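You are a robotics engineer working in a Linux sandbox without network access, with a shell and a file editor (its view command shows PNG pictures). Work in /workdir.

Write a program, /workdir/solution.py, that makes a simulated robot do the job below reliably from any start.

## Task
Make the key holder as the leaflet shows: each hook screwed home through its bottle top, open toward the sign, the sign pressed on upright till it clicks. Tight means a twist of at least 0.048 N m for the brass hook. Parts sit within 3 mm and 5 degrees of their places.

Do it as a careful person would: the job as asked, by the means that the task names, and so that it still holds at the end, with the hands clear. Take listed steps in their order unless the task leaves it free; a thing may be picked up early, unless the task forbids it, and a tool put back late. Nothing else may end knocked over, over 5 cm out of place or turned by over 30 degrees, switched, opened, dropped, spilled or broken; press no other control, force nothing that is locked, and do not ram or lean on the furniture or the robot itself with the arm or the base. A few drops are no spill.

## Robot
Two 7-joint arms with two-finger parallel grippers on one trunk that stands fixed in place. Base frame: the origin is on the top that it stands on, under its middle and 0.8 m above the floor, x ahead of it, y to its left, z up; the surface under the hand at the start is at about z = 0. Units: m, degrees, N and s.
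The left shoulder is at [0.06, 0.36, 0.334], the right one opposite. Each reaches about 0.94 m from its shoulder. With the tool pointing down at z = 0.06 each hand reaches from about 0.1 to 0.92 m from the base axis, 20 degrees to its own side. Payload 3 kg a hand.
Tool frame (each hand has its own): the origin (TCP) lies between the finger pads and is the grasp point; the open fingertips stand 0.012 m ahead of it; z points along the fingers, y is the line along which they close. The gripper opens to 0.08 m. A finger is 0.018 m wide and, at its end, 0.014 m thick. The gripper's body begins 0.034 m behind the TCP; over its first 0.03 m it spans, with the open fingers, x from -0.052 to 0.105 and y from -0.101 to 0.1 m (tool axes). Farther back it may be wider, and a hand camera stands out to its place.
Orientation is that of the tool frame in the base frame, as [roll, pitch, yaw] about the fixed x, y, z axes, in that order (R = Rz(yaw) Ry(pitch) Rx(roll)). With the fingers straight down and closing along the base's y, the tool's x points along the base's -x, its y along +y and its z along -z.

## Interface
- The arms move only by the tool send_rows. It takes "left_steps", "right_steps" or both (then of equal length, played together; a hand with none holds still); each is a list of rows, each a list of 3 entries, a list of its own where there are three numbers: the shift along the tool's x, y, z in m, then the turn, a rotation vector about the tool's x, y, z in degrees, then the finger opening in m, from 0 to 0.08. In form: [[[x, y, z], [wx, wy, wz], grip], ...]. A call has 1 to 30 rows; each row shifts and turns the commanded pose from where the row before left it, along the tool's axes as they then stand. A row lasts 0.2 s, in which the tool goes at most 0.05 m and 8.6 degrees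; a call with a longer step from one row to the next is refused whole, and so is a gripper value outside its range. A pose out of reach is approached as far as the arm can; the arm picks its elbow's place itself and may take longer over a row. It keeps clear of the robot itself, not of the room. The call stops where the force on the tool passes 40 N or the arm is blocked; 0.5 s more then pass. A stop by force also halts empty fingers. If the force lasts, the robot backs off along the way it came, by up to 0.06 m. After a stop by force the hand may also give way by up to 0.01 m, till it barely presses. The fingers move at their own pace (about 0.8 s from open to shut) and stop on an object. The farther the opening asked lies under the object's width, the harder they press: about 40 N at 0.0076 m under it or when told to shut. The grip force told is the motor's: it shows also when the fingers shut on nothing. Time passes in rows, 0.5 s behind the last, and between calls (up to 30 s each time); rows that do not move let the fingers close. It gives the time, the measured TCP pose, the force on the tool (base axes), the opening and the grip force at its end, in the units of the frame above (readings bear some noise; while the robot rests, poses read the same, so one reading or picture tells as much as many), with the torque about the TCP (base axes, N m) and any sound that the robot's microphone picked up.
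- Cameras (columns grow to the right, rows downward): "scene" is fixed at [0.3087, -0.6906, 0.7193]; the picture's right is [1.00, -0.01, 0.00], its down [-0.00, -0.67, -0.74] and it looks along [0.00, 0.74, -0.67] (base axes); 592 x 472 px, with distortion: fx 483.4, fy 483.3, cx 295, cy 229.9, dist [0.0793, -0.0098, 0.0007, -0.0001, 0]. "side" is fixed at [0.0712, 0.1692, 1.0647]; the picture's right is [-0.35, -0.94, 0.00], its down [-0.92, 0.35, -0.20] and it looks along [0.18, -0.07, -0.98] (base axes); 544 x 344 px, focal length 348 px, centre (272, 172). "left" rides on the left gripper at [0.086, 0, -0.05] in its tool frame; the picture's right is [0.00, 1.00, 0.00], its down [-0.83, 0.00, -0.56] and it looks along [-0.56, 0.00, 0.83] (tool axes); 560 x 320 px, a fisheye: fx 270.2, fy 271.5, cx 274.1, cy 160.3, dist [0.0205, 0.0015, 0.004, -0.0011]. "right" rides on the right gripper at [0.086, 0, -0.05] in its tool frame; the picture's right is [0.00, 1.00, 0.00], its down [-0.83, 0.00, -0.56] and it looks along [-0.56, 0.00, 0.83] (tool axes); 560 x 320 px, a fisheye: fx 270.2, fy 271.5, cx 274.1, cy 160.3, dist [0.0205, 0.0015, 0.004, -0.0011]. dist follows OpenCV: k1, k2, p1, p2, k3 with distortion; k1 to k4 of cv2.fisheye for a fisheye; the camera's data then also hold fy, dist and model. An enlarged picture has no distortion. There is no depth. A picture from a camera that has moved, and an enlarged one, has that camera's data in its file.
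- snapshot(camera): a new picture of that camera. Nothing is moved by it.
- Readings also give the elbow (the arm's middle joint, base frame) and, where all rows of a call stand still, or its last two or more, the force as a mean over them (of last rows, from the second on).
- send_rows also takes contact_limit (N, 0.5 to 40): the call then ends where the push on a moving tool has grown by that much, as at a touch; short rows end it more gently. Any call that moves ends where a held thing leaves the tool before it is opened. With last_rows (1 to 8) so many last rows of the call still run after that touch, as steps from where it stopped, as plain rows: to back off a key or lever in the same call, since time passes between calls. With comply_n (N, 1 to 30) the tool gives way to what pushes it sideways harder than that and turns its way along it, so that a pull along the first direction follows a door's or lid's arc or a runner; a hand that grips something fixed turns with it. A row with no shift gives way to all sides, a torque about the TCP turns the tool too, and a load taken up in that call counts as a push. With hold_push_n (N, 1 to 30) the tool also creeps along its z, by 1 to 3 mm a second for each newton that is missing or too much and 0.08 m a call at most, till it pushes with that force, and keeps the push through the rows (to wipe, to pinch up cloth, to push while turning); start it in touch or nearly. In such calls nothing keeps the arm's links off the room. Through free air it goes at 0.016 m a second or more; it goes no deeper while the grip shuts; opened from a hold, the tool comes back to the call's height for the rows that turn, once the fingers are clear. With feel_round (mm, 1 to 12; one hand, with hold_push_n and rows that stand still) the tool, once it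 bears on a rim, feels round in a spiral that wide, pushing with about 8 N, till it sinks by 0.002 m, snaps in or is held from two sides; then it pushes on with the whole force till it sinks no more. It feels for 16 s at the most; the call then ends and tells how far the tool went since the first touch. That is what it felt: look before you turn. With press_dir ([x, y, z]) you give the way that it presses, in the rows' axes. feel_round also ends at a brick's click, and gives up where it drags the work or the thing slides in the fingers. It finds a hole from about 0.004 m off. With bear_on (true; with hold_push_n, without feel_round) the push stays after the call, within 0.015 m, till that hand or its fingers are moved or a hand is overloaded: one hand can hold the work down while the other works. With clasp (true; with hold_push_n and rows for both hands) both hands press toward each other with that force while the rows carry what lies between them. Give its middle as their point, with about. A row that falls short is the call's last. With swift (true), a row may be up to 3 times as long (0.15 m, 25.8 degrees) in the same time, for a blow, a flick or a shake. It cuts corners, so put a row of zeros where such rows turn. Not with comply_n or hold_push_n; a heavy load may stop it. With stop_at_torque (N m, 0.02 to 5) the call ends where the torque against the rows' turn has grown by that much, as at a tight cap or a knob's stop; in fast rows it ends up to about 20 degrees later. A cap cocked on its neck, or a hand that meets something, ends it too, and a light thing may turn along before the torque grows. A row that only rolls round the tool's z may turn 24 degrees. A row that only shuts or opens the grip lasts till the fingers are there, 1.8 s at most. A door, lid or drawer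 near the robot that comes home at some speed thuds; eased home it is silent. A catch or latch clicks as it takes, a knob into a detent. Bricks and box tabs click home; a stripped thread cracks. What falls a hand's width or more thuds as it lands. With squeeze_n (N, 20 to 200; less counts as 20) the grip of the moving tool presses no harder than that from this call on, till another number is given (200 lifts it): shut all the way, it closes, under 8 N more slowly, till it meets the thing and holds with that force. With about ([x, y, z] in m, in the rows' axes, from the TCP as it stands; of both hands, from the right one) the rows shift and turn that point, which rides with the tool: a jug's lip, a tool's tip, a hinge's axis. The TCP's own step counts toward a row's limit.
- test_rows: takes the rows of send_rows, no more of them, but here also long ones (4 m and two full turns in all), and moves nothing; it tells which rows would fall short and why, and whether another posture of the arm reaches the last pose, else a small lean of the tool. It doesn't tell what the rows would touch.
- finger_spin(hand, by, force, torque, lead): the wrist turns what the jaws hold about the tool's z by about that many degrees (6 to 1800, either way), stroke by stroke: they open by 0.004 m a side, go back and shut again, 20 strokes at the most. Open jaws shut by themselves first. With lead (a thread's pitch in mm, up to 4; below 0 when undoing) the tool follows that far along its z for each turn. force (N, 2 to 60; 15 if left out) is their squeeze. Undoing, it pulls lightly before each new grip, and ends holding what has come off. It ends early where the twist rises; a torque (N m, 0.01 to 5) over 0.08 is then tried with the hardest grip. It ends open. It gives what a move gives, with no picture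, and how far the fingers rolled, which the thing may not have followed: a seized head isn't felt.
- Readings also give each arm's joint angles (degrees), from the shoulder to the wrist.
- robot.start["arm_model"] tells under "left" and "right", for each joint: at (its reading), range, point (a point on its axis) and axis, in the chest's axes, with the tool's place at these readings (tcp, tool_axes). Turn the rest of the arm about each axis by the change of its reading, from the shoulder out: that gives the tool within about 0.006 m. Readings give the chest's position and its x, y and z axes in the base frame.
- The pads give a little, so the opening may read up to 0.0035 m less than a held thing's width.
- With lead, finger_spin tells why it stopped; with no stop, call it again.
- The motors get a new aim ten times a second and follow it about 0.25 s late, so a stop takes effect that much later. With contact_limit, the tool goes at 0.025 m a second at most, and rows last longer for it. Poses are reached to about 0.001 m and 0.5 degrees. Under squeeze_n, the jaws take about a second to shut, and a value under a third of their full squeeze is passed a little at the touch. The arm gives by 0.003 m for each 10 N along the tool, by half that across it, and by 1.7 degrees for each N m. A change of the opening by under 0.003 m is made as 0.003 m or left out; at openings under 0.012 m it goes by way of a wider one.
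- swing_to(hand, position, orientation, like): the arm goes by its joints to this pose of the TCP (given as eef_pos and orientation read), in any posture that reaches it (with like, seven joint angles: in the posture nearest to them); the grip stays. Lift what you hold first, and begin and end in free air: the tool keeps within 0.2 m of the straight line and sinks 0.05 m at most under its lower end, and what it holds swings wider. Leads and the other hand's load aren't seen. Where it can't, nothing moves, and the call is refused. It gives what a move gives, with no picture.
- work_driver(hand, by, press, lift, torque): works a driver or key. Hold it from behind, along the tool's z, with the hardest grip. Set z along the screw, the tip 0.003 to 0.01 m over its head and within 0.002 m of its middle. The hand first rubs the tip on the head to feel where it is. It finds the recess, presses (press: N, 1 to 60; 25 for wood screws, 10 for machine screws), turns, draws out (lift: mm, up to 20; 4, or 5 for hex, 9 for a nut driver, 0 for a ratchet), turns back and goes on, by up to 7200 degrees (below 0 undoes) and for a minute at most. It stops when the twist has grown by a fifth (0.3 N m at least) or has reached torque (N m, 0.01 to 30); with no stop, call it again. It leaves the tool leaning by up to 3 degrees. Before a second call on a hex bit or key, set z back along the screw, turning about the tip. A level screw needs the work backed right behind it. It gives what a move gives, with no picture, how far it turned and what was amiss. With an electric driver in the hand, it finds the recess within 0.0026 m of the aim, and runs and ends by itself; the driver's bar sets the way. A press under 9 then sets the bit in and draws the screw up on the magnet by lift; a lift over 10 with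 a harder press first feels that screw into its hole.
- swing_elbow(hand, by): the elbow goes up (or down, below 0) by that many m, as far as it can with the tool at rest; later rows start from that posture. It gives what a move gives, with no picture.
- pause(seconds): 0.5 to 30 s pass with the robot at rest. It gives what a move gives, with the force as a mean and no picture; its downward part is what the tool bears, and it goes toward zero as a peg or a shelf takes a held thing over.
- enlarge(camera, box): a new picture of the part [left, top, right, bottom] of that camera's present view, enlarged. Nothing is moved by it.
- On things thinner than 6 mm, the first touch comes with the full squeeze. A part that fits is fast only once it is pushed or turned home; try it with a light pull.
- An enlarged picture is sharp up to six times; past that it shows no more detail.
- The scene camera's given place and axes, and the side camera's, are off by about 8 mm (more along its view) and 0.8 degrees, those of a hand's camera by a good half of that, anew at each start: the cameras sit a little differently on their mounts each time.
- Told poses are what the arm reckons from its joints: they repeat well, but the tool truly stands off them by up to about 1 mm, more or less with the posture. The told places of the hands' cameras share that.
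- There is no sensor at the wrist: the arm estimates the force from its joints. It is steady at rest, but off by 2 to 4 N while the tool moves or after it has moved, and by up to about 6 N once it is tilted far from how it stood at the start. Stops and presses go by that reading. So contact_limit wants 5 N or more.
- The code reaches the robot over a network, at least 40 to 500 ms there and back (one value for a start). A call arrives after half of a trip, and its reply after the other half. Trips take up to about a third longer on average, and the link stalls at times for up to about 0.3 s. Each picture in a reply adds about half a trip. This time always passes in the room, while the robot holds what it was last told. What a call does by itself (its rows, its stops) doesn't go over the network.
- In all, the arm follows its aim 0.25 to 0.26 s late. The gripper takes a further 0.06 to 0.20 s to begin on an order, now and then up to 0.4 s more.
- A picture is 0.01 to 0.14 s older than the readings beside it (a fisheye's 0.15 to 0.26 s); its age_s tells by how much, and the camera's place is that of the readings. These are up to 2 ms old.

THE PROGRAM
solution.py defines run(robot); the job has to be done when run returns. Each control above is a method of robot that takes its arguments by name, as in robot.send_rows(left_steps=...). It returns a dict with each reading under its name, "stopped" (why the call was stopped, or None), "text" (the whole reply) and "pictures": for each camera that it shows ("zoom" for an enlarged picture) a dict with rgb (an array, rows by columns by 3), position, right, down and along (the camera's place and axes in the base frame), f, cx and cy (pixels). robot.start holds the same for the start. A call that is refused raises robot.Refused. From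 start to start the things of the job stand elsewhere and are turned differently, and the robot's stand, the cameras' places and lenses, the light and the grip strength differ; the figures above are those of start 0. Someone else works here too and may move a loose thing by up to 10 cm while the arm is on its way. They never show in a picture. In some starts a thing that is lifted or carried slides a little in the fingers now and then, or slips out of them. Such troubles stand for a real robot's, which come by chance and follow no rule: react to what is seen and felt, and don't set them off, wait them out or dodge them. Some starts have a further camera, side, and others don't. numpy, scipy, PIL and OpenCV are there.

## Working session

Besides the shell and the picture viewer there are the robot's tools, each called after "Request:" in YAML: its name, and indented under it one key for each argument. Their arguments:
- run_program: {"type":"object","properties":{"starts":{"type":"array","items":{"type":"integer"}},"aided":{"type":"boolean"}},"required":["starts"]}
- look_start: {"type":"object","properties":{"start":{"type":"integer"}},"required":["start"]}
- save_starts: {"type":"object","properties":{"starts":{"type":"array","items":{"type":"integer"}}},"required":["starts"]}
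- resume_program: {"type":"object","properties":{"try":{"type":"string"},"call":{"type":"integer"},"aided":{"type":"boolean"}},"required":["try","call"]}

Start 0 reads:
clock: 0.0
left_eef_pos: [0.5259, 0.4304, 0.2621]
left_orientation: [-180.0, 0.1, 179.9]
left_wrist_force: [0.0, 0.0, 0.0]
left_torque: [0.0, 0.0, 0.0]
left_width: 0.08
left_grip_force: 0.0
left_joint angles: [-9.9, -7.9, 1.3, 138.8, 0.2, 48.9, -8.8]
left_elbow: [0.098, 0.365, 0.6582]
right_eef_pos: [0.5812, -0.0442, 0.283]
right_orientation: [180.0, 0.0, -180.0]
right_wrist_force: [0.0, 0.0, 0.0]
right_torque: [0.0, 0.0, 0.0]
right_width: 0.08
right_grip_force: 0.1
right_joint angles: [33.2, 13.1, -2.2, 108.8, 0.6, 58.1, 30.8]
right_elbow: [0.1889, -0.279, 0.6232]
chest position: [-0.0001, -0.0, 0.334]
chest axes: [[1.0, -0.0002, 0.0], [0.0002, 1.0, 0.0], [0.0, 0.0, 1.0]]
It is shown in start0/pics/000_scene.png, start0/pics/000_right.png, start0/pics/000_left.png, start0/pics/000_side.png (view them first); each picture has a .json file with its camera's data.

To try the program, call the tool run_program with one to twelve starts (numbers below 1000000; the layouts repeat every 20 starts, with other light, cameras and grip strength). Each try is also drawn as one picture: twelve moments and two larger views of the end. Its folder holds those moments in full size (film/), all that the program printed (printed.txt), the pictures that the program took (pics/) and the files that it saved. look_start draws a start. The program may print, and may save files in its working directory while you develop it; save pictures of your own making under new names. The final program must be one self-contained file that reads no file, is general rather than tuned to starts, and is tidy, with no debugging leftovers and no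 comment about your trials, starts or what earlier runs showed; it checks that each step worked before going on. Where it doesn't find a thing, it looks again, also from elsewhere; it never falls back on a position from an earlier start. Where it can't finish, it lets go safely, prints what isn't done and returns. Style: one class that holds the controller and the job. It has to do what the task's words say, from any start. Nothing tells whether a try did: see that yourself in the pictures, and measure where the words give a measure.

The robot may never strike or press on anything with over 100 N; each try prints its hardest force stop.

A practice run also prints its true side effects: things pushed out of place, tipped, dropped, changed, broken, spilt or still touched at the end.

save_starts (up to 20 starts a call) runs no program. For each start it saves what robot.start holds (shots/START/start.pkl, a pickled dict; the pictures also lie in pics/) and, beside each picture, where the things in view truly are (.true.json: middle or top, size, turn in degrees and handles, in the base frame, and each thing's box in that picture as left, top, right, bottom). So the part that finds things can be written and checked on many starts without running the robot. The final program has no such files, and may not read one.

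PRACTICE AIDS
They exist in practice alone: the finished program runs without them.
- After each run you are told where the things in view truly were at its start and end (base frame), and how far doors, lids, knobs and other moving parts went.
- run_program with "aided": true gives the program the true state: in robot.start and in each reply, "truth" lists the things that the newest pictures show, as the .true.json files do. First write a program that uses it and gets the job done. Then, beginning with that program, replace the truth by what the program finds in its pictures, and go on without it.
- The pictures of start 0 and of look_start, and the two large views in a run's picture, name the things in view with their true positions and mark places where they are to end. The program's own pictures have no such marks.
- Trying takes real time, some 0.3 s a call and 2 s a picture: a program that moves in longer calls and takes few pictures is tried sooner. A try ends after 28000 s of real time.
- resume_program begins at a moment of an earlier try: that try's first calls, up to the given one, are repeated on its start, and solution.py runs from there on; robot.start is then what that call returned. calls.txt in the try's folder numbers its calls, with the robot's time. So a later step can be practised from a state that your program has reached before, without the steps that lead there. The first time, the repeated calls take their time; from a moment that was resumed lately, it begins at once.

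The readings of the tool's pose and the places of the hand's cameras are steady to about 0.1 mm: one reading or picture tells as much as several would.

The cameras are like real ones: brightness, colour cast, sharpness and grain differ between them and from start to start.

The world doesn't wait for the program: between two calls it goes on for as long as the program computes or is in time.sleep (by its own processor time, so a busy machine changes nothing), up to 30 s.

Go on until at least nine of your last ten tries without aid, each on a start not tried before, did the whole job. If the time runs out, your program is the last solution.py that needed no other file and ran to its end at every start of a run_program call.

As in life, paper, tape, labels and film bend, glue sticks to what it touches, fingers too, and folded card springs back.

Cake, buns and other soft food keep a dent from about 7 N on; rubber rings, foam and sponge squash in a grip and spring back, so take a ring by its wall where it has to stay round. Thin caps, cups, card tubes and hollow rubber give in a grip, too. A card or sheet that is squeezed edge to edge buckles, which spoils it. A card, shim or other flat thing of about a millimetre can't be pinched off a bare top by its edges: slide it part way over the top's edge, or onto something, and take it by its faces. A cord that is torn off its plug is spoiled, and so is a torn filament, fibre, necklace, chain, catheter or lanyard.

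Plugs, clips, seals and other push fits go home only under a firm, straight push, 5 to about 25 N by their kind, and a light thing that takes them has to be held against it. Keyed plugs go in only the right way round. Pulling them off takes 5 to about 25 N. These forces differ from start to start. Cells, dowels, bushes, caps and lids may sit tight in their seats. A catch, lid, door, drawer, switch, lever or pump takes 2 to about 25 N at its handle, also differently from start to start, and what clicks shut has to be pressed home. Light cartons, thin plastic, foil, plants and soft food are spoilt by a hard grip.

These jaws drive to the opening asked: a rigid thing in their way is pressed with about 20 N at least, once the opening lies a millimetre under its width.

```bash
cd /workdir; ls -laR . | head -60; cat start0/pics/*.json | head -200
```

```text
.:
total 16
drwxr-xr-x  4 agent agent 4096 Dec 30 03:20 .
drwxr-xr-x 22 root  root  4096 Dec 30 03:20 ..
drwxr-xr-x  2 agent agent 4096 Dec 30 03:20 pics
drwxr-xr-x  3 agent agent 4096 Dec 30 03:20 start0

./pics:
total 8
drwxr-xr-x 2 agent agent 4096 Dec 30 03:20 .
drwxr-xr-x 4 agent agent 4096 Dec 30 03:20 ..

./start0:
total 12
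drwxr-xr-x 3 agent agent 4096 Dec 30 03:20 .
drwxr-xr-x 4 agent agent 4096 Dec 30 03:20 ..
drwxr-xr-x 2 agent agent 4096 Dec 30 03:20 pics

./start0/pics:
total 1240
drwxr-xr-x 2 agent agent   4096 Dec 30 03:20 .
drwxr-xr-x 3 agent agent   4096 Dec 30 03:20 ..
-rw-r--r-- 1 agent agent    268 Jan  1  1970 000_left.json
-rw-r--r-- 1 agent agent 288184 Jan  1  1970 000_left.png
-rw-r--r-- 1 agent agent    271 Jan  1  1970 000_right.json
-rw-r--r-- 1 agent agent 246426 Jan  1  1970 000_right.png
-rw-r--r-- 1 agent agent    275 Jan  1  1970 000_scene.json
-rw-r--r-- 1 agent agent 394434 Jan  1  1970 000_scene.png
-rw-r--r-- 1 agent agent    196 Jan  1  1970 000_side.json
-rw-r--r-- 1 agent agent 304039 Jan  1  1970 000_side.png
{"position": [0.4394, 0.4299, 0.312], "right": [0.0017, 1.0, 0.003], "down": [0.8263, -0.0031, 0.5632], "along": [0.5632, 0.0015, -0.8263], "f": 270.2, "cx": 274.1, "cy": 160.3, "fy": 271.5, "dist": [0.0205, 0.0015, 0.004, -0.0011], "model": "fisheye", "age_s": 0.185}{"position": [0.4953, -0.0445, 0.3332], "right": [0.0013, 1.0, 0.0024], "down": [0.8272, -0.0025, 0.5618], "along": [0.5618, 0.0012, -0.8272], "f": 270.2, "cx": 274.1, "cy": 160.3, "fy": 271.5, "dist": [0.0205, 0.0015, 0.004, -0.0011], "model": "fisheye", "age_s": 0.249}{"position": [0.3087, -0.6906, 0.7193], "right": [1.0, -0.0062, 0.0], "down": [-0.0042, -0.6743, -0.7384], "along": [0.0046, 0.7384, -0.6744], "f": 483.4, "cx": 295.0, "cy": 229.9, "fy": 483.3, "dist": [0.0793, -0.0098, 0.0007, -0.0001, 0], "model": "radial", "age_s": 0.071}{"position": [0.0712, 0.1692, 1.0647], "right": [-0.3537, -0.9353, 0.0], "down": [-0.9169, 0.3467, -0.1978], "along": [0.185, -0.07, -0.9802], "f": 347.8, "cx": 272.0, "cy": 172.0, "age_s": 0.086}
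```

View /workdir/start0/pics/000_scene.png

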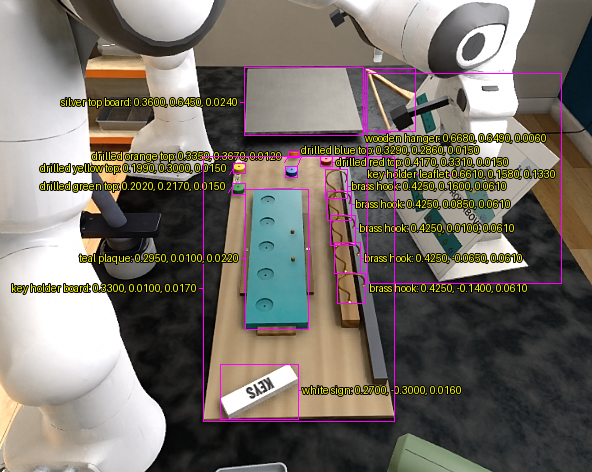

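View /workdir/start0/pics/000_right.png

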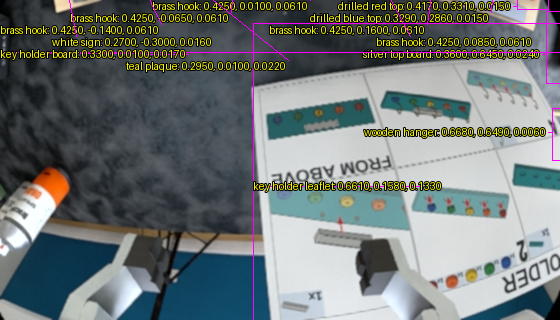

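View /workdir/start0/pics/000_left.png

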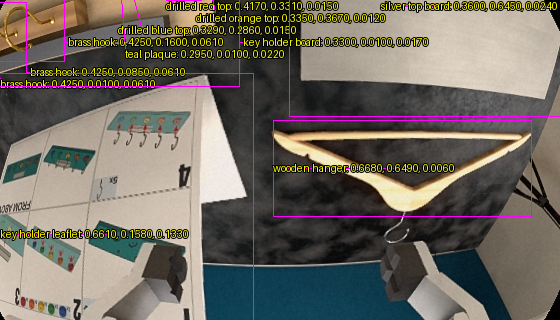

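View /workdir/start0/pics/000_side.png

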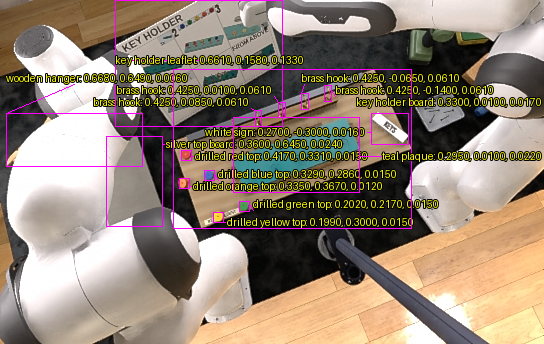

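Request:
save_starts:
  starts: [0,1,2,3,4,5,6,7,8,9,10,11,12,13,14,15,16,17,18,19]

```text
shots/0: start.pkl, pics/000_scene.true.json, pics/000_right.true.json, pics/000_left.true.json, pics/000_side.true.json
shots/1: start.pkl, pics/000_scene.true.json, pics/000_right.true.json, pics/000_left.true.json, pics/000_side.true.json
shots/2: start.pkl, pics/000_scene.true.json, pics/000_right.true.json, pics/000_left.true.json, pics/000_side.true.json
shots/3: start.pkl, pics/000_scene.true.json, pics/000_right.true.json, pics/000_left.true.json, pics/000_side.true.json
shots/4: start.pkl, pics/000_scene.true.json, pics/000_right.true.json, pics/000_left.true.json, pics/000_side.true.json
shots/5: start.pkl, pics/000_scene.true.json, pics/000_right.true.json, pics/000_left.true.json, pics/000_side.true.json
shots/6: start.pkl, pics/000_scene.true.json, pics/000_right.true.json, pics/000_left.true.json, pics/000_side.true.json
shots/7: start.pkl, pics/000_scene.true.json, pics/000_right.true.json, pics/000_left.true.json, pics/000_side.true.json
shots/8: start.pkl, pics/000_scene.true.json, pics/000_right.true.json, pics/000_left.true.json, pics/000_side.true.json
shots/9: start.pkl, pics/000_scene.true.json, pics/000_right.true.json, pics/000_left.true.json, pics/000_side.true.json
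shots/10: start.pkl, pics/000_scene.true.json, pics/000_right.true.json, pics/000_left.true.json, pics/000_side.true.json
shots/11: start.pkl, pics/000_scene.true.json, pics/000_right.true.json, pics/000_left.true.json, pics/000_side.true.json
shots/12: start.pkl, pics/000_scene.true.json, pics/000_right.true.json, pics/000_left.true.json, pics/000_side.true.json
shots/13: start.pkl, pics/000_scene.true.json, pics/000_right.true.json, pics/000_left.true.json, pics/000_side.true.json
shots/14: start.pkl, pics/000_scene.true.json, pics/000_right.true.json, pics/000_left.true.json, pics/000_side.true.json
shots/15: start.pkl, pics/000_scene.true.json, pics/000_right.true.json, pics/000_left.true.json, pics/000_side.true.json
shots/16: start.pkl, pics/000_scene.true.json, pics/000_right.true.json, pics/000_left.true.json, pics/000_side.true.json
shots/17: start.pkl, pics/000_scene.true.json, pics/000_right.true.json, pics/000_left.true.json, pics/000_side.true.json
shots/18: start.pkl, pics/000_scene.true.json, pics/000_right.true.json, pics/000_left.true.json, pics/000_side.true.json
shots/19: start.pkl, pics/000_scene.true.json, pics/000_right.true.json, pics/000_left.true.json, pics/000_side.true.json
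```

```bash
cd /workdir; ls -R shots | head -40; nproc; free -g; python3 -c "import cv2, scipy, numpy, sys; print(cv2.__version__, scipy.__version__, numpy.__version__, sys.version)"
```

```text
shots:
0
1
10
11
12
13
14
15
16
17
18
19
2
3
4
5
6
7
8
9

shots/0:
pics
start.pkl

shots/0/pics:
000_left.json
000_left.png
000_left.true.json
000_right.json
000_right.png
000_right.true.json
000_scene.json
000_scene.png
000_scene.true.json
000_side.json
000_side.png
000_side.true.json

2
               total        used        free      shared  buff/cache   available
Mem:               3           0           3           0           0           3
Swap:              0           0           0
4.12.0 1.16.1 2.3.5 3.13.15 (main, Aug  5 2026, 12:25:43) [GCC 15.3.0]
```

```bash
cd /workdir; cat shots/0/pics/000_scene.true.json; echo; python3 -c "
import pickle
d=pickle.load(open('shots/0/start.pkl','rb'))
for k,v in d.items():
    if k=='pictures':
        for c,p in v.items(): print(c,{a:(b if a!='rgb' else b.shape) for a,b in p.items()})
    else: print(k, repr(v))
"
```

```text
{"time_s": 0.0, "things": [{"name": "drilled red top", "centre": [0.417, 0.331, 0.015], "size": [0.03, 0.03, 0.012], "yaw": 70.0, "tilt": 0, "foot_top_z": [0.009, 0.021], "box": [320, 156, 332, 166]}, {"name": "drilled orange top", "centre": [0.335, 0.367, 0.012], "size": [0.03, 0.03, 0.012], "yaw": -54.0, "tilt": 29, "foot_top_z": [-0.003, 0.027], "box": [288, 151, 299, 157]}, {"name": "drilled yellow top", "centre": [0.199, 0.3, 0.015], "size": [0.03, 0.03, 0.012], "yaw": -75.0, "tilt": 0, "foot_top_z": [0.009, 0.021], "box": [233, 163, 245, 173]}, {"name": "drilled green top", "centre": [0.202, 0.217, 0.015], "size": [0.03, 0.03, 0.012], "yaw": 52.0, "tilt": 0, "foot_top_z": [0.009, 0.021], "box": [232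, 183, 245, 194]}, {"name": "drilled blue top", "centre": [0.329, 0.286, 0.015], "size": [0.03, 0.03, 0.012], "yaw": 120.0, "tilt": 0, "foot_top_z": [0.009, 0.021], "box": [285, 166, 297, 177]}, {"name": "brass hook", "centre": [0.425, 0.16, 0.061], "size": [0.01, 0.05, 0.098], "yaw": -90.0, "tilt": 0, "foot_top_z": [0.012, 0.11], "box": [325, 169, 347, 198]}, {"name": "brass hook", "centre": [0.425, 0.085, 0.061], "size": [0.01, 0.05, 0.098], "yaw": -90.0, "tilt": 0, "foot_top_z": [0.012, 0.11], "box": [327, 191, 351, 220]}, {"name": "brass hook", "centre": [0.425, 0.01, 0.061], "size": [0.01, 0.05, 0.098], "yaw": -90.0, "tilt": 0, "foot_top_z": [0.012, 0.11], "box": [330, 215, 355, 245]}, {"name": "brass hook", "centre": [0.425, -0.065, 0.061], "size": [0.01, 0.05, 0.098], "yaw": -90.0, "tilt": 0, "foot_top_z": [0.012, 0.11], "box": [334, 242, 360, 273]}, {"name": "brass hook", "centre": [0.425, -0.14, 0.061], "size": [0.01, 0.05, 0.098], "yaw": -90.0, "tilt": 0, "foot_top_z": [0.012, 0.11], "box": [337, 273, 365, 303]}, {"name": "white sign", "centre": [0.27, -0.3, 0.016], "size": [0.12, 0.03, 0.014], "yaw": -152.0, "tilt": 0, "foot_top_z": [0.009, 0.023], "box": [220, 364, 298, 419]}, {"name": "key holder leaflet", "centre": [0.661, 0.158, 0.133], "size": [0.42, 0.193, 0.265], "yaw": -78.0, "tilt": 0, "foot_top_z": [0.0, 0.265], "box": [367, 73, 561, 283]}, {"name": "wooden hanger", "centre": [0.668, 0.649, 0.006], "size": [0.447, 0.012, 0.153], "yaw": -88.0, "tilt": 90, "foot_top_z": [0.0, 0.012], "box": [365, 68, 415, 131]}, {"name": "silver top board", "centre": [0.36, 0.645, 0.024], "size": [0.389, 0.321, 0.009], "yaw": -89.0, "tilt": 0, "foot_top_z": [0.02, 0.029], "box": [244, 67, 363, 135]}, {"name": "key holder board", "centre": [0.33, 0.01, 0.017], "size": [0.7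, 0.29, 0.033], "yaw": -90.0, "tilt": 0, "foot_top_z": [0.0, 0.033], "box": [203, 156, 394, 421]}, {"name": "teal plaque", "centre": [0.295, 0.01, 0.022], "size": [0.38, 0.11, 0.026], "yaw": -90.0, "tilt": 0, "foot_top_z": [0.009, 0.035], "box": [245, 189, 308, 329]}]}
stopped None
text 'clock: 0.0\nleft_eef_pos: [0.5259, 0.4304, 0.2621]\nleft_orientation: [-180.0, 0.1, 179.9]\nleft_wrist_force: [0.0, 0.0, 0.0]\nleft_torque: [0.0, 0.0, 0.0]\nleft_width: 0.08\nleft_grip_force: 0.0\nleft_joint angles: [-9.9, -7.9, 1.3, 138.8, 0.2, 48.9, -8.8]\nleft_elbow: [0.098, 0.365, 0.6582]\nright_eef_pos: [0.5812, -0.0442, 0.283]\nright_orientation: [180.0, 0.0, -180.0]\nright_wrist_force: [0.0, 0.0, 0.0]\nright_torque: [0.0, 0.0, 0.0]\nright_width: 0.08\nright_grip_force: 0.1\nright_joint angles: [33.2, 13.1, -2.2, 108.8, 0.6, 58.1, 30.8]\nright_elbow: [0.1889, -0.279, 0.6232]\nchest position: [-0.0001, -0.0, 0.334]\nchest axes: [[1.0, -0.0002, 0.0], [0.0002, 1.0, 0.0], [0.0, 0.0, 1.0]]'
clock 0.0
left_eef_pos [0.5259, 0.4304, 0.2621]
left_orientation [-180.0, 0.1, 179.9]
left_wrist_force [0.0, 0.0, 0.0]
left_torque [0.0, 0.0, 0.0]
left_width 0.08
left_grip_force 0.0
left_joint angles [-9.9, -7.9, 1.3, 138.8, 0.2, 48.9, -8.8]
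left_elbow [0.098, 0.365, 0.6582]
right_eef_pos [0.5812, -0.0442, 0.283]
right_orientation [180.0, 0.0, -180.0]
right_wrist_force [0.0, 0.0, 0.0]
right_torque [0.0, 0.0, 0.0]
right_width 0.08
right_grip_force 0.1
right_joint angles [33.2, 13.1, -2.2, 108.8, 0.6, 58.1, 30.8]
right_elbow [0.1889, -0.279, 0.6232]
chest position [-0.0001, -0.0, 0.334]
chest axes [[1.0, -0.0002, 0.0], [0.0002, 1.0, 0.0], [0.0, 0.0, 1.0]]
scene {'position': array([ 0.3087, -0.6906,  0.7193]), 'right': array([ 1.    , -0.0062,  0.    ]), 'down': array([-0.0042, -0.6743, -0.7384]), 'along': array([ 0.0046,  0.7384, -0.6744]), 'f': 483.4, 'cx': 295.0, 'cy': 229.9, 'fy': 483.3, 'dist': array([ 0.0793, -0.0098,  0.0007, -0.0001,  0.    ]), 'model': 'radial', 'age_s': 0.071, 'rgb': (472, 592, 3)}
right {'position': array([ 0.4953, -0.0445,  0.3332]), 'right': array([0.0013, 1.    , 0.0024]), 'down': array([ 0.8272, -0.0025,  0.5618]), 'along': array([ 0.5618,  0.0012, -0.8272]), 'f': 270.2, 'cx': 274.1, 'cy': 160.3, 'fy': 271.5, 'dist': array([ 0.0205,  0.0015,  0.004 , -0.0011]), 'model': 'fisheye', 'age_s': 0.249, 'rgb': (320, 560, 3)}
left {'position': array([0.4394, 0.4299, 0.312 ]), 'right': array([0.0017, 1.    , 0.003 ]), 'down': array([ 0.8263, -0.0031,  0.5632]), 'along': array([ 0.5632,  0.0015, -0.8263]), 'f': 270.2, 'cx': 274.1, 'cy': 160.3, 'fy': 271.5, 'dist': array([ 0.0205,  0.0015,  0.004 , -0.0011]), 'model': 'fisheye', 'age_s': 0.185, 'rgb': (320, 560, 3)}
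side {'position': array([0.0712, 0.1692, 1.0647]), 'right': array([-0.3537, -0.9353,  0.    ]), 'down': array([-0.9169,  0.3467, -0.1978]), 'along': array([ 0.185 , -0.07  , -0.9802]), 'f': 347.8, 'cx': 272.0, 'cy': 172.0, 'age_s': 0.086, 'rgb': (344, 544, 3)}
arm_model {'left': {'at': [-9.89, -7.85, 1.3, 138.82, 0.19, 48.93, -8.77], 'range': [[-164.0, 164.0], [-99.0, 99.0], [-164.0, 164.0], [6.0, 174.0], [-164.0, 164.0], [-33.0, 179.0], [-209.0, 119.0]], 'point': [[0.06, 0.36, 0.0], [0.06, 0.36, 0.0], [0.0175, 0.3526, 0.3131], [0.0983, 0.3648, 0.3243], [0.4384, 0.4168, 0.1349], [0.4384, 0.4168, 0.1349], [0.5255, 0.4303, 0.028]], 'axis': [[0.0, 0.0, -1.0], [-0.1718, 0.9851, 0.0], [0.1346, 0.0235, -0.9906], [-0.1496, 0.9887, 0.0031], [-0.7463, -0.115, 0.6556], [-0.1518, 0.9884, 0.0005], [-0.0017, -0.0008, 1.0]], 'slides': [False, False, False, False, False, False, False], 'tcp': [0.5257, 0.4304, -0.072], 'tool_axes': [[-1.0, 0.0007, -0.0017], [0.0007, 1.0, 0.0008], [0.0017, 0.0008, -1.0]]}, 'right': {'at': [33.22, 13.11, -2.16, 108.83, 0.6, 58.06, 30.83], 'range': [[-164.0, 164.0], [-99.0, 99.0], [-164.0, 164.0], [6.0, 174.0], [-164.0, 164.0], [-33.0, 179.0], [-209.0, 119.0]], 'point': [[0.06, -0.36, 0.0], [0.06, -0.36, 0.0], [0.1199, -0.3207, 0.3078], [0.1888, -0.2793, 0.2891], [0.5058, -0.0893, 0.1561], [0.5058, -0.0893, 0.1561], [0.5814, -0.0442, 0.0491]], 'axis': [[0.0, 0.0, 1.0], [-0.5479, 0.8365, 0.0], [0.1897, 0.1243, 0.9739], [-0.5168, 0.8561, -0.0085], [0.7289, 0.4348, -0.5288], [-0.5121, 0.8589, 0.0003], [0.0, 0.0003, -1.0]], 'slides': [False, False, False, False, False, False, False], 'tcp': [0.5814, -0.0442, -0.0509], 'tool_axes': [[-1.0, 0.0004, 0.0], [0.0004, 1.0, 0.0003], [0.0, 0.0003, -1.0]]}}
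```

```bash
cd /workdir; mkdir -p tmp; cat > tmp/mont.py <<'E'
import sys, cv2, numpy as np
def mont(files, cols, out, w=None):
    ims=[cv2.imread(f) for f in files]
    ims=[i for i in ims if i is not None]
    if w: ims=[cv2.resize(i,(w,int(i.shape[0]*w/i.shape[1])),interpolation=cv2.INTER_AREA if w<i.shape[1] else cv2.INTER_CUBIC) for i in ims]
    H=max(i.shape[0] for i in ims); W=max(i.shape[1] for i in ims)
    rows=(len(ims)+cols-1)//cols
    M=np.zeros((rows*H,cols*W,3),np.uint8)
    for k,i in enumerate(ims):
        M[k//cols*H:k//cols*H+i.shape[0],k%cols*W:k%cols*W+i.shape[1]]=i
    cv2.imwrite(out,M)
if __name__=='__main__':
    mont(sys.argv[4:],int(sys.argv[2]),sys.argv[1],int(sys.argv[3]) or None)
E
python3 tmp/mont.py tmp/a.png 3 0 shots/{0,1,2,3,4,5}/pics/000_scene.png
python3 tmp/mont.py tmp/b.png 3 0 shots/{6,7,8,9,10,11}/pics/000_scene.png
python3 tmp/mont.py tmp/c.png 4 480 shots/{12,13,14,15,16,17,18,19}/pics/000_scene.png
```

```text
(no output)
```

View /workdir/tmp/a.png

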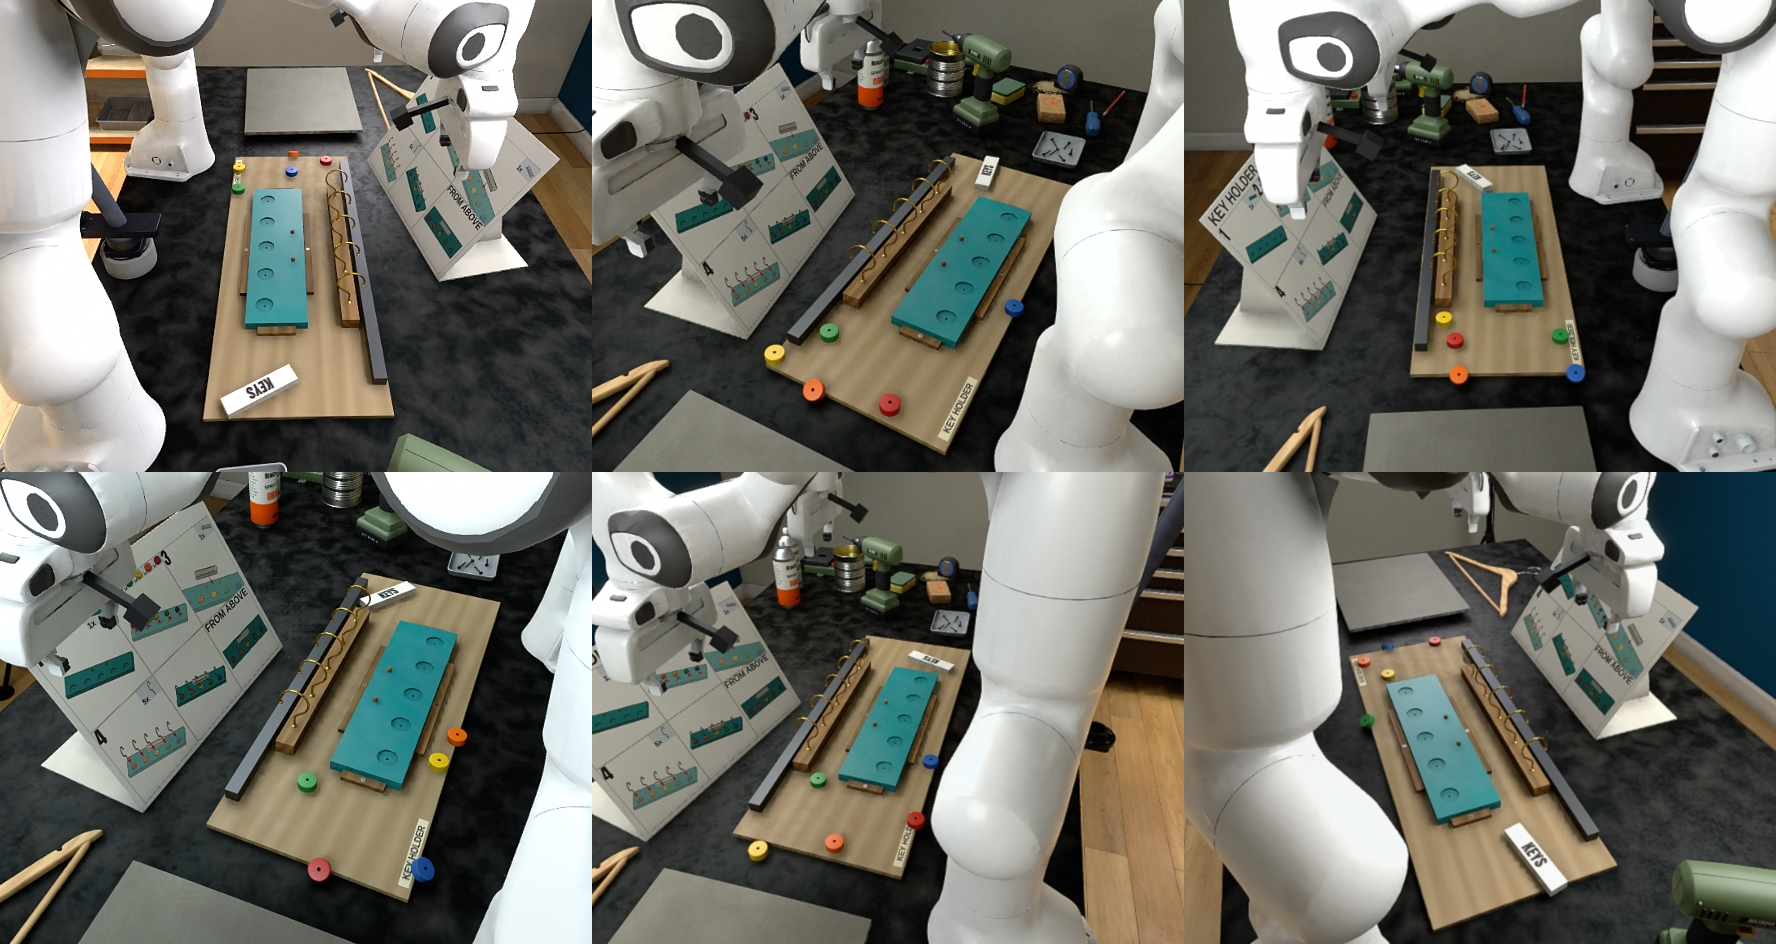

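```bash
cd /workdir; cat > tmp/tab.py <<'E'
import json,glob,pickle
for s in range(20):
    T={}
    for f in sorted(glob.glob(f'shots/{s}/pics/*.true.json')):
        for t in json.load(open(f))['things']:
            T[(t['name'],tuple(t['centre']))]=t
    d=pickle.load(open(f'shots/{s}/start.pkl','rb'))
    print('== start',s, list(d['pictures']), d['left_eef_pos'], d['right_eef_pos'], d['chest position'], d['pictures']['scene']['position'])
    for k,t in sorted(T.items()):
        if any(w in t['name'] for w in ('top','sign','plaque','leaflet','holder board')) and 'silver' not in t['name']:
            print('   ',t['name'][:20].ljust(20),t['centre'],t['yaw'],t['tilt'], t['size'] if 'drilled' not in t['name'] else '')
    print('    hooks',[(t['centre'][:2],t['yaw']) for k,t in sorted(T.items()) if 'hook' in t['name']])
E
python3 tmp/tab.py | head -120
```

```text
== start 0 ['scene', 'right', 'left', 'side'] [0.5259, 0.4304, 0.2621] [0.5812, -0.0442, 0.283] [-0.0001, -0.0, 0.334] [ 0.3087 -0.6906  0.7193]
    drilled blue top     [0.329, 0.286, 0.015] 120.0 0 
    drilled green top    [0.202, 0.217, 0.015] 52.0 0 
    drilled orange top   [0.335, 0.367, 0.012] -54.0 29 
    drilled red top      [0.417, 0.331, 0.015] 70.0 0 
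    drilled yellow top   [0.199, 0.3, 0.015] -75.0 0 
    key holder board     [0.33, 0.01, 0.017] -90.0 0 [0.7, 0.29, 0.033]
    key holder leaflet   [0.661, 0.158, 0.133] -78.0 0 [0.42, 0.193, 0.265]
    teal plaque          [0.295, 0.01, 0.022] -90.0 0 [0.38, 0.11, 0.026]
    white sign           [0.27, -0.3, 0.016] -152.0 0 [0.12, 0.03, 0.014]
    hooks [([0.425, -0.14], -90.0), ([0.425, -0.065], -90.0), ([0.425, 0.01], -90.0), ([0.425, 0.085], -90.0), ([0.425, 0.16], -90.0)]
== start 1 ['scene', 'right', 'left', 'side'] [0.47, 0.4987, 0.341] [0.5858, -0.0028, 0.2874] [0.0001, -0.0001, 0.334] [0.0614 0.8058 0.684 ]
    drilled blue top     [0.189, 0.126, 0.015] -178.0 0 
    drilled green top    [0.422, 0.319, 0.015] 160.0 0 
    drilled orange top   [0.384, 0.416, 0.012] -129.0 31 
    drilled red top      [0.279, 0.387, 0.015] 156.0 0 
    drilled yellow top   [0.469, 0.394, 0.015] -92.0 0 
    key holder board     [0.33, 0.06, 0.017] -90.0 0 [0.7, 0.29, 0.033]
    key holder leaflet   [0.655, 0.186, 0.133] -82.0 0 [0.42, 0.193, 0.265]
    teal plaque          [0.295, 0.06, 0.022] -90.0 0 [0.38, 0.11, 0.026]
    white sign           [0.372, -0.236, 0.016] -81.0 0 [0.12, 0.03, 0.014]
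    hooks [([0.425, -0.09], -90.0), ([0.425, -0.015], -90.0), ([0.425, 0.06], -90.0), ([0.425, 0.135], -90.0), ([0.425, 0.21], -90.0)]
== start 2 ['scene', 'right', 'left', 'side'] [0.5929, 0.247, 0.3587] [0.5469, -0.2526, 0.2839] [-0.0001, -0.0001, 0.3339] [0.3665 0.9961 0.808 ]
    drilled blue top     [0.203, 0.266, 0.012] 41.0 31 
    drilled green top    [0.218, 0.183, 0.015] -128.0 0 
    drilled orange top   [0.394, 0.267, 0.012] -159.0 28 
    drilled red top      [0.402, 0.191, 0.015] 16.0 0 
    drilled yellow top   [0.423, 0.137, 0.015] -144.0 0 
    key holder board     [0.33, -0.09, 0.017] -90.0 0 [0.7, 0.29, 0.033]
    key holder leaflet   [0.705, -0.025, 0.133] -96.0 0 [0.42, 0.193, 0.265]
    white sign           [0.366, -0.368, 0.016] -56.0 0 [0.12, 0.03, 0.014]
    hooks [([0.425, -0.24], -90.0), ([0.425, -0.165], -90.0), ([0.425, -0.09], -90.0), ([0.425, -0.015], -90.0), ([0.425, 0.06], -90.0)]
== start 3 ['scene', 'right', 'left', 'side'] [0.6188, 0.2372, 0.274] [0.5566, -0.3222, 0.3017] [0.0, 0.0, 0.334] [0.1734 0.6526 0.7177]
    drilled blue top     [0.179, 0.213, 0.012] 37.0 31 
    drilled green top    [0.37, 0.142, 0.015] 95.0 0 
    drilled orange top   [0.187, -0.034, 0.015] -23.0 0 
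    drilled red top      [0.302, 0.266, 0.012] -35.0 31 
    drilled yellow top   [0.201, 0.029, 0.015] 44.0 0 
    key holder leaflet   [0.648, 0.057, 0.133] -94.0 0 [0.42, 0.193, 0.265]
    white sign           [0.398, -0.364, 0.016] -125.0 0 [0.12, 0.03, 0.014]
    hooks [([0.425, -0.24], -90.0), ([0.425, -0.165], -90.0), ([0.425, -0.09], -90.0), ([0.425, -0.015], -90.0), ([0.425, 0.06], -90.0)]
== start 4 ['scene', 'right', 'left', 'side'] [0.5638, 0.2257, 0.2623] [0.5156, -0.2167, 0.3173] [0.0001, -0.0001, 0.3341] [0.083  0.7414 0.6743]
    drilled blue top     [0.195, 0.059, 0.015] -173.0 0 
    drilled green top    [0.383, 0.166, 0.015] 121.0 0 
    drilled orange top   [0.303, 0.287, 0.015] 45.0 0 
    drilled red top      [0.189, 0.205, 0.015] -31.0 0 
    drilled yellow top   [0.418, 0.327, 0.006] 47.0 0 
    key holder board     [0.33, -0.04, 0.017] -90.0 0 [0.7, 0.29, 0.033]
    key holder leaflet   [0.655, 0.133, 0.133] -101.0 0 [0.42, 0.193, 0.265]
    white sign           [0.272, -0.292, 0.016] -19.0 0 [0.12, 0.03, 0.014]
    hooks [([0.425, -0.19], -90.0), ([0.425, -0.115], -90.0), ([0.425, -0.04], -90.0), ([0.425, 0.035], -90.0), ([0.425, 0.11], -90.0)]
== start 5 ['scene', 'right', 'left', 'side'] [0.4788, 0.3656, 0.3001] [0.5496, -0.0665, 0.2876] [-0.0002, 0.0, 0.334] [ 0.1155 -0.6664  0.678 ]
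    drilled blue top     [0.28, 0.365, 0.013] 168.0 33 
    drilled green top    [0.18, 0.108, 0.013] 39.0 37 
    drilled orange top   [0.213, 0.315, 0.015] -127.0 0 
    drilled red top      [0.393, 0.346, 0.015] -170.0 0 
    drilled yellow top   [0.254, 0.247, 0.015] -104.0 0 
    key holder board     [0.33, 0.01, 0.017] -90.0 0 [0.7, 0.29, 0.033]
    key holder leaflet   [0.688, 0.127, 0.133] -90.0 0 [0.42, 0.193, 0.265]
    teal plaque          [0.295, 0.01, 0.022] -90.0 0 [0.38, 0.11, 0.026]
    white sign           [0.359, -0.29, 0.016] -79.0 0 [0.12, 0.03, 0.014]
    hooks [([0.425, -0.14], -90.0), ([0.425, -0.065], -90.0), ([0.425, 0.01], -90.0), ([0.425, 0.085], -90.0), ([0.425, 0.16], -90.0)]
== start 6 ['scene', 'right', 'left', 'side'] [0.4911, 0.3655, 0.2684] [0.5071, -0.1649, 0.3313] [0.0002, 0.0, 0.3341] [0.0546 0.6447 0.7309]
    drilled blue top     [0.208, 0.235, 0.015] -81.0 0 
    drilled green top    [0.199, 0.013, 0.015] 171.0 0 
    drilled orange top   [0.434, 0.308, 0.015] -129.0 0 
    drilled red top      [0.343, 0.305, 0.015] 125.0 0 
    drilled yellow top   [0.258, 0.287, 0.015] 102.0 0 
    key holder board     [0.33, -0.04, 0.017] -90.0 0 [0.7, 0.29, 0.033]
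    key holder leaflet   [0.64, 0.099, 0.133] -87.0 0 [0.42, 0.193, 0.265]
    teal plaque          [0.295, -0.04, 0.022] -90.0 0 [0.38, 0.11, 0.026]
    white sign           [0.265, -0.307, 0.016] -56.0 0 [0.12, 0.03, 0.014]
    hooks [([0.425, -0.19], -90.0), ([0.425, -0.115], -90.0), ([0.425, -0.04], -90.0), ([0.425, 0.035], -90.0), ([0.425, 0.11], -90.0)]
== start 7 ['scene', 'right', 'left', 'side'] [0.4318, 0.3015, 0.3587] [0.6446, -0.0449, 0.3198] [0.0001, -0.0, 0.334] [0.2587 0.803  0.6634]
    drilled blue top     [0.365, 0.347, 0.015] -79.0 0 
    drilled green top    [0.268, 0.366, 0.012] -137.0 31 
    drilled orange top   [0.291, 0.257, 0.015] 12.0 0 
    drilled red top      [0.445, 0.331, 0.015] -14.0 0 
    drilled yellow top   [0.229, 0.307, 0.015] -85.0 0 
    key holder board     [0.33, 0.01, 0.017] -90.0 0 [0.7, 0.29, 0.033]
    key holder leaflet   [0.688, 0.108, 0.133] -101.0 0 [0.42, 0.193, 0.265]
    white sign           [0.33, -0.32, 0.016] 66.0 0 [0.12, 0.03, 0.014]
    hooks [([0.425, -0.14], -90.0), ([0.425, -0.065], -90.0), ([0.425, 0.01], -90.0), ([0.425, 0.085], -90.0), ([0.425, 0.16], -90.0)]
== start 8 ['scene', 'right', 'left', 'side'] [0.4932, 0.1755, 0.3076] [0.5174, -0.2701, 0.2536] [-0.0001, -0.0001, 0.334] [0.2447 0.7347 0.6564]
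    drilled blue top     [0.326, 0.254, 0.015] -11.0 0 
    drilled green top    [0.215, 0.158, 0.015] 168.0 0 
    drilled orange top   [0.379, 0.107, 0.015] -7.0 0 
    drilled red top      [0.386, 0.192, 0.015] 47.0 0 
    drilled yellow top   [0.189, 0.252, 0.015] 40.0 0 
    key holder board     [0.33, -0.09, 0.017] -90.0 0 [0.7, 0.29, 0.033]
    key holder leaflet   [0.688, 0.014, 0.133] -98.0 0 [0.42, 0.193, 0.265]
    white sign           [0.3, -0.405, 0.016] 76.0 0 [0.12, 0.03, 0.014]
    hooks [([0.425, -0.24], -90.0), ([0.425, -0.165], -90.0), ([0.425, -0.09], -90.0), ([0.425, -0.015], -90.0), ([0.425, 0.06], -90.0)]
== start 9 ['scene', 'right', 'left', 'side'] [0.5062, 0.1949, 0.3492] [0.5597, -0.2107, 0.282] [0.0002, 0.0001, 0.3341] [0.332  0.5766 0.7442]
    drilled blue top     [0.438, 0.251, 0.015] 107.0 0 
    drilled green top    [0.296, 0.151, 0.015] -7.0 0 
    drilled orange top   [0.428, 0.184, 0.015] -92.0 0 
    drilled red top      [0.181, 0.079, 0.013] 89.0 37 
    drilled yellow top   [0.353, 0.182, 0.015] -164.0 0 
    key holder board     [0.33, -0.09, 0.017] -90.0 0 [0.7, 0.29, 0.033]
    key holder leaflet   [0.643, -0.014, 0.133] -102.0 0 [0.42, 0.193, 0.265]
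    teal plaque          [0.295, -0.09, 0.022] -90.0 0 [0.38, 0.11, 0.026]
    white sign           [0.374, -0.39, 0.016] -100.0 0 [0.12, 0.03, 0.014]
    hooks [([0.425, -0.24], -90.0), ([0.425, -0.165], -90.0), ([0.425, -0.09], -90.0), ([0.425, -0.015], -90.0), ([0.425, 0.06], -90.0)]
== start 10 ['scene', 'right', 'left', 'side'] [0.5004, 0.4666, 0.343] [0.644, -0.0694, 0.3192] [-0.0001, -0.0, 0.3341] [0.0752 0.7525 0.7011]
    drilled blue top     [0.48, 0.345, 0.013] -145.0 34 
    drilled green top    [0.207, 0.326, 0.015] 36.0 0 
    drilled orange top   [0.178, 0.269, 0.012] -21.0 29 
    drilled red top      [0.341, 0.252, 0.015] -13.0 0 
    drilled yellow top   [0.291, 0.347, 0.015] 123.0 0 
    key holder board     [0.33, 0.01, 0.017] -90.0 0 [0.7, 0.29, 0.033]
    key holder leaflet   [0.691, 0.184, 0.133] -80.0 0 [0.42, 0.193, 0.265]
    white sign           [0.257, -0.33, 0.016] 22.0 0 [0.12, 0.03, 0.014]
    hooks [([0.425, -0.14], -90.0), ([0.425, -0.065], -90.0), ([0.425, 0.01], -90.0), ([0.425, 0.085], -90.0), ([0.425, 0.16], -90.0)]
== start 11 ['scene', 'right', 'left', 'side'] [0.5043, 0.4311, 0.3416] [0.555, -0.1186, 0.2531] [0.0, -0.0002, 0.3341] [0.1704 0.7711 0.7025]
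    drilled blue top     [0.339, 0.27, 0.015] -134.0 0 
    drilled green top    [0.462, 0.276, 0.015] -148.0 0 
    drilled orange top   [0.397, 0.212, 0.015] -74.0 0 
    drilled red top      [0.308, 0.219, 0.015] -88.0 0 
    drilled yellow top   [0.284, 0.319, 0.011] -94.0 25 
```

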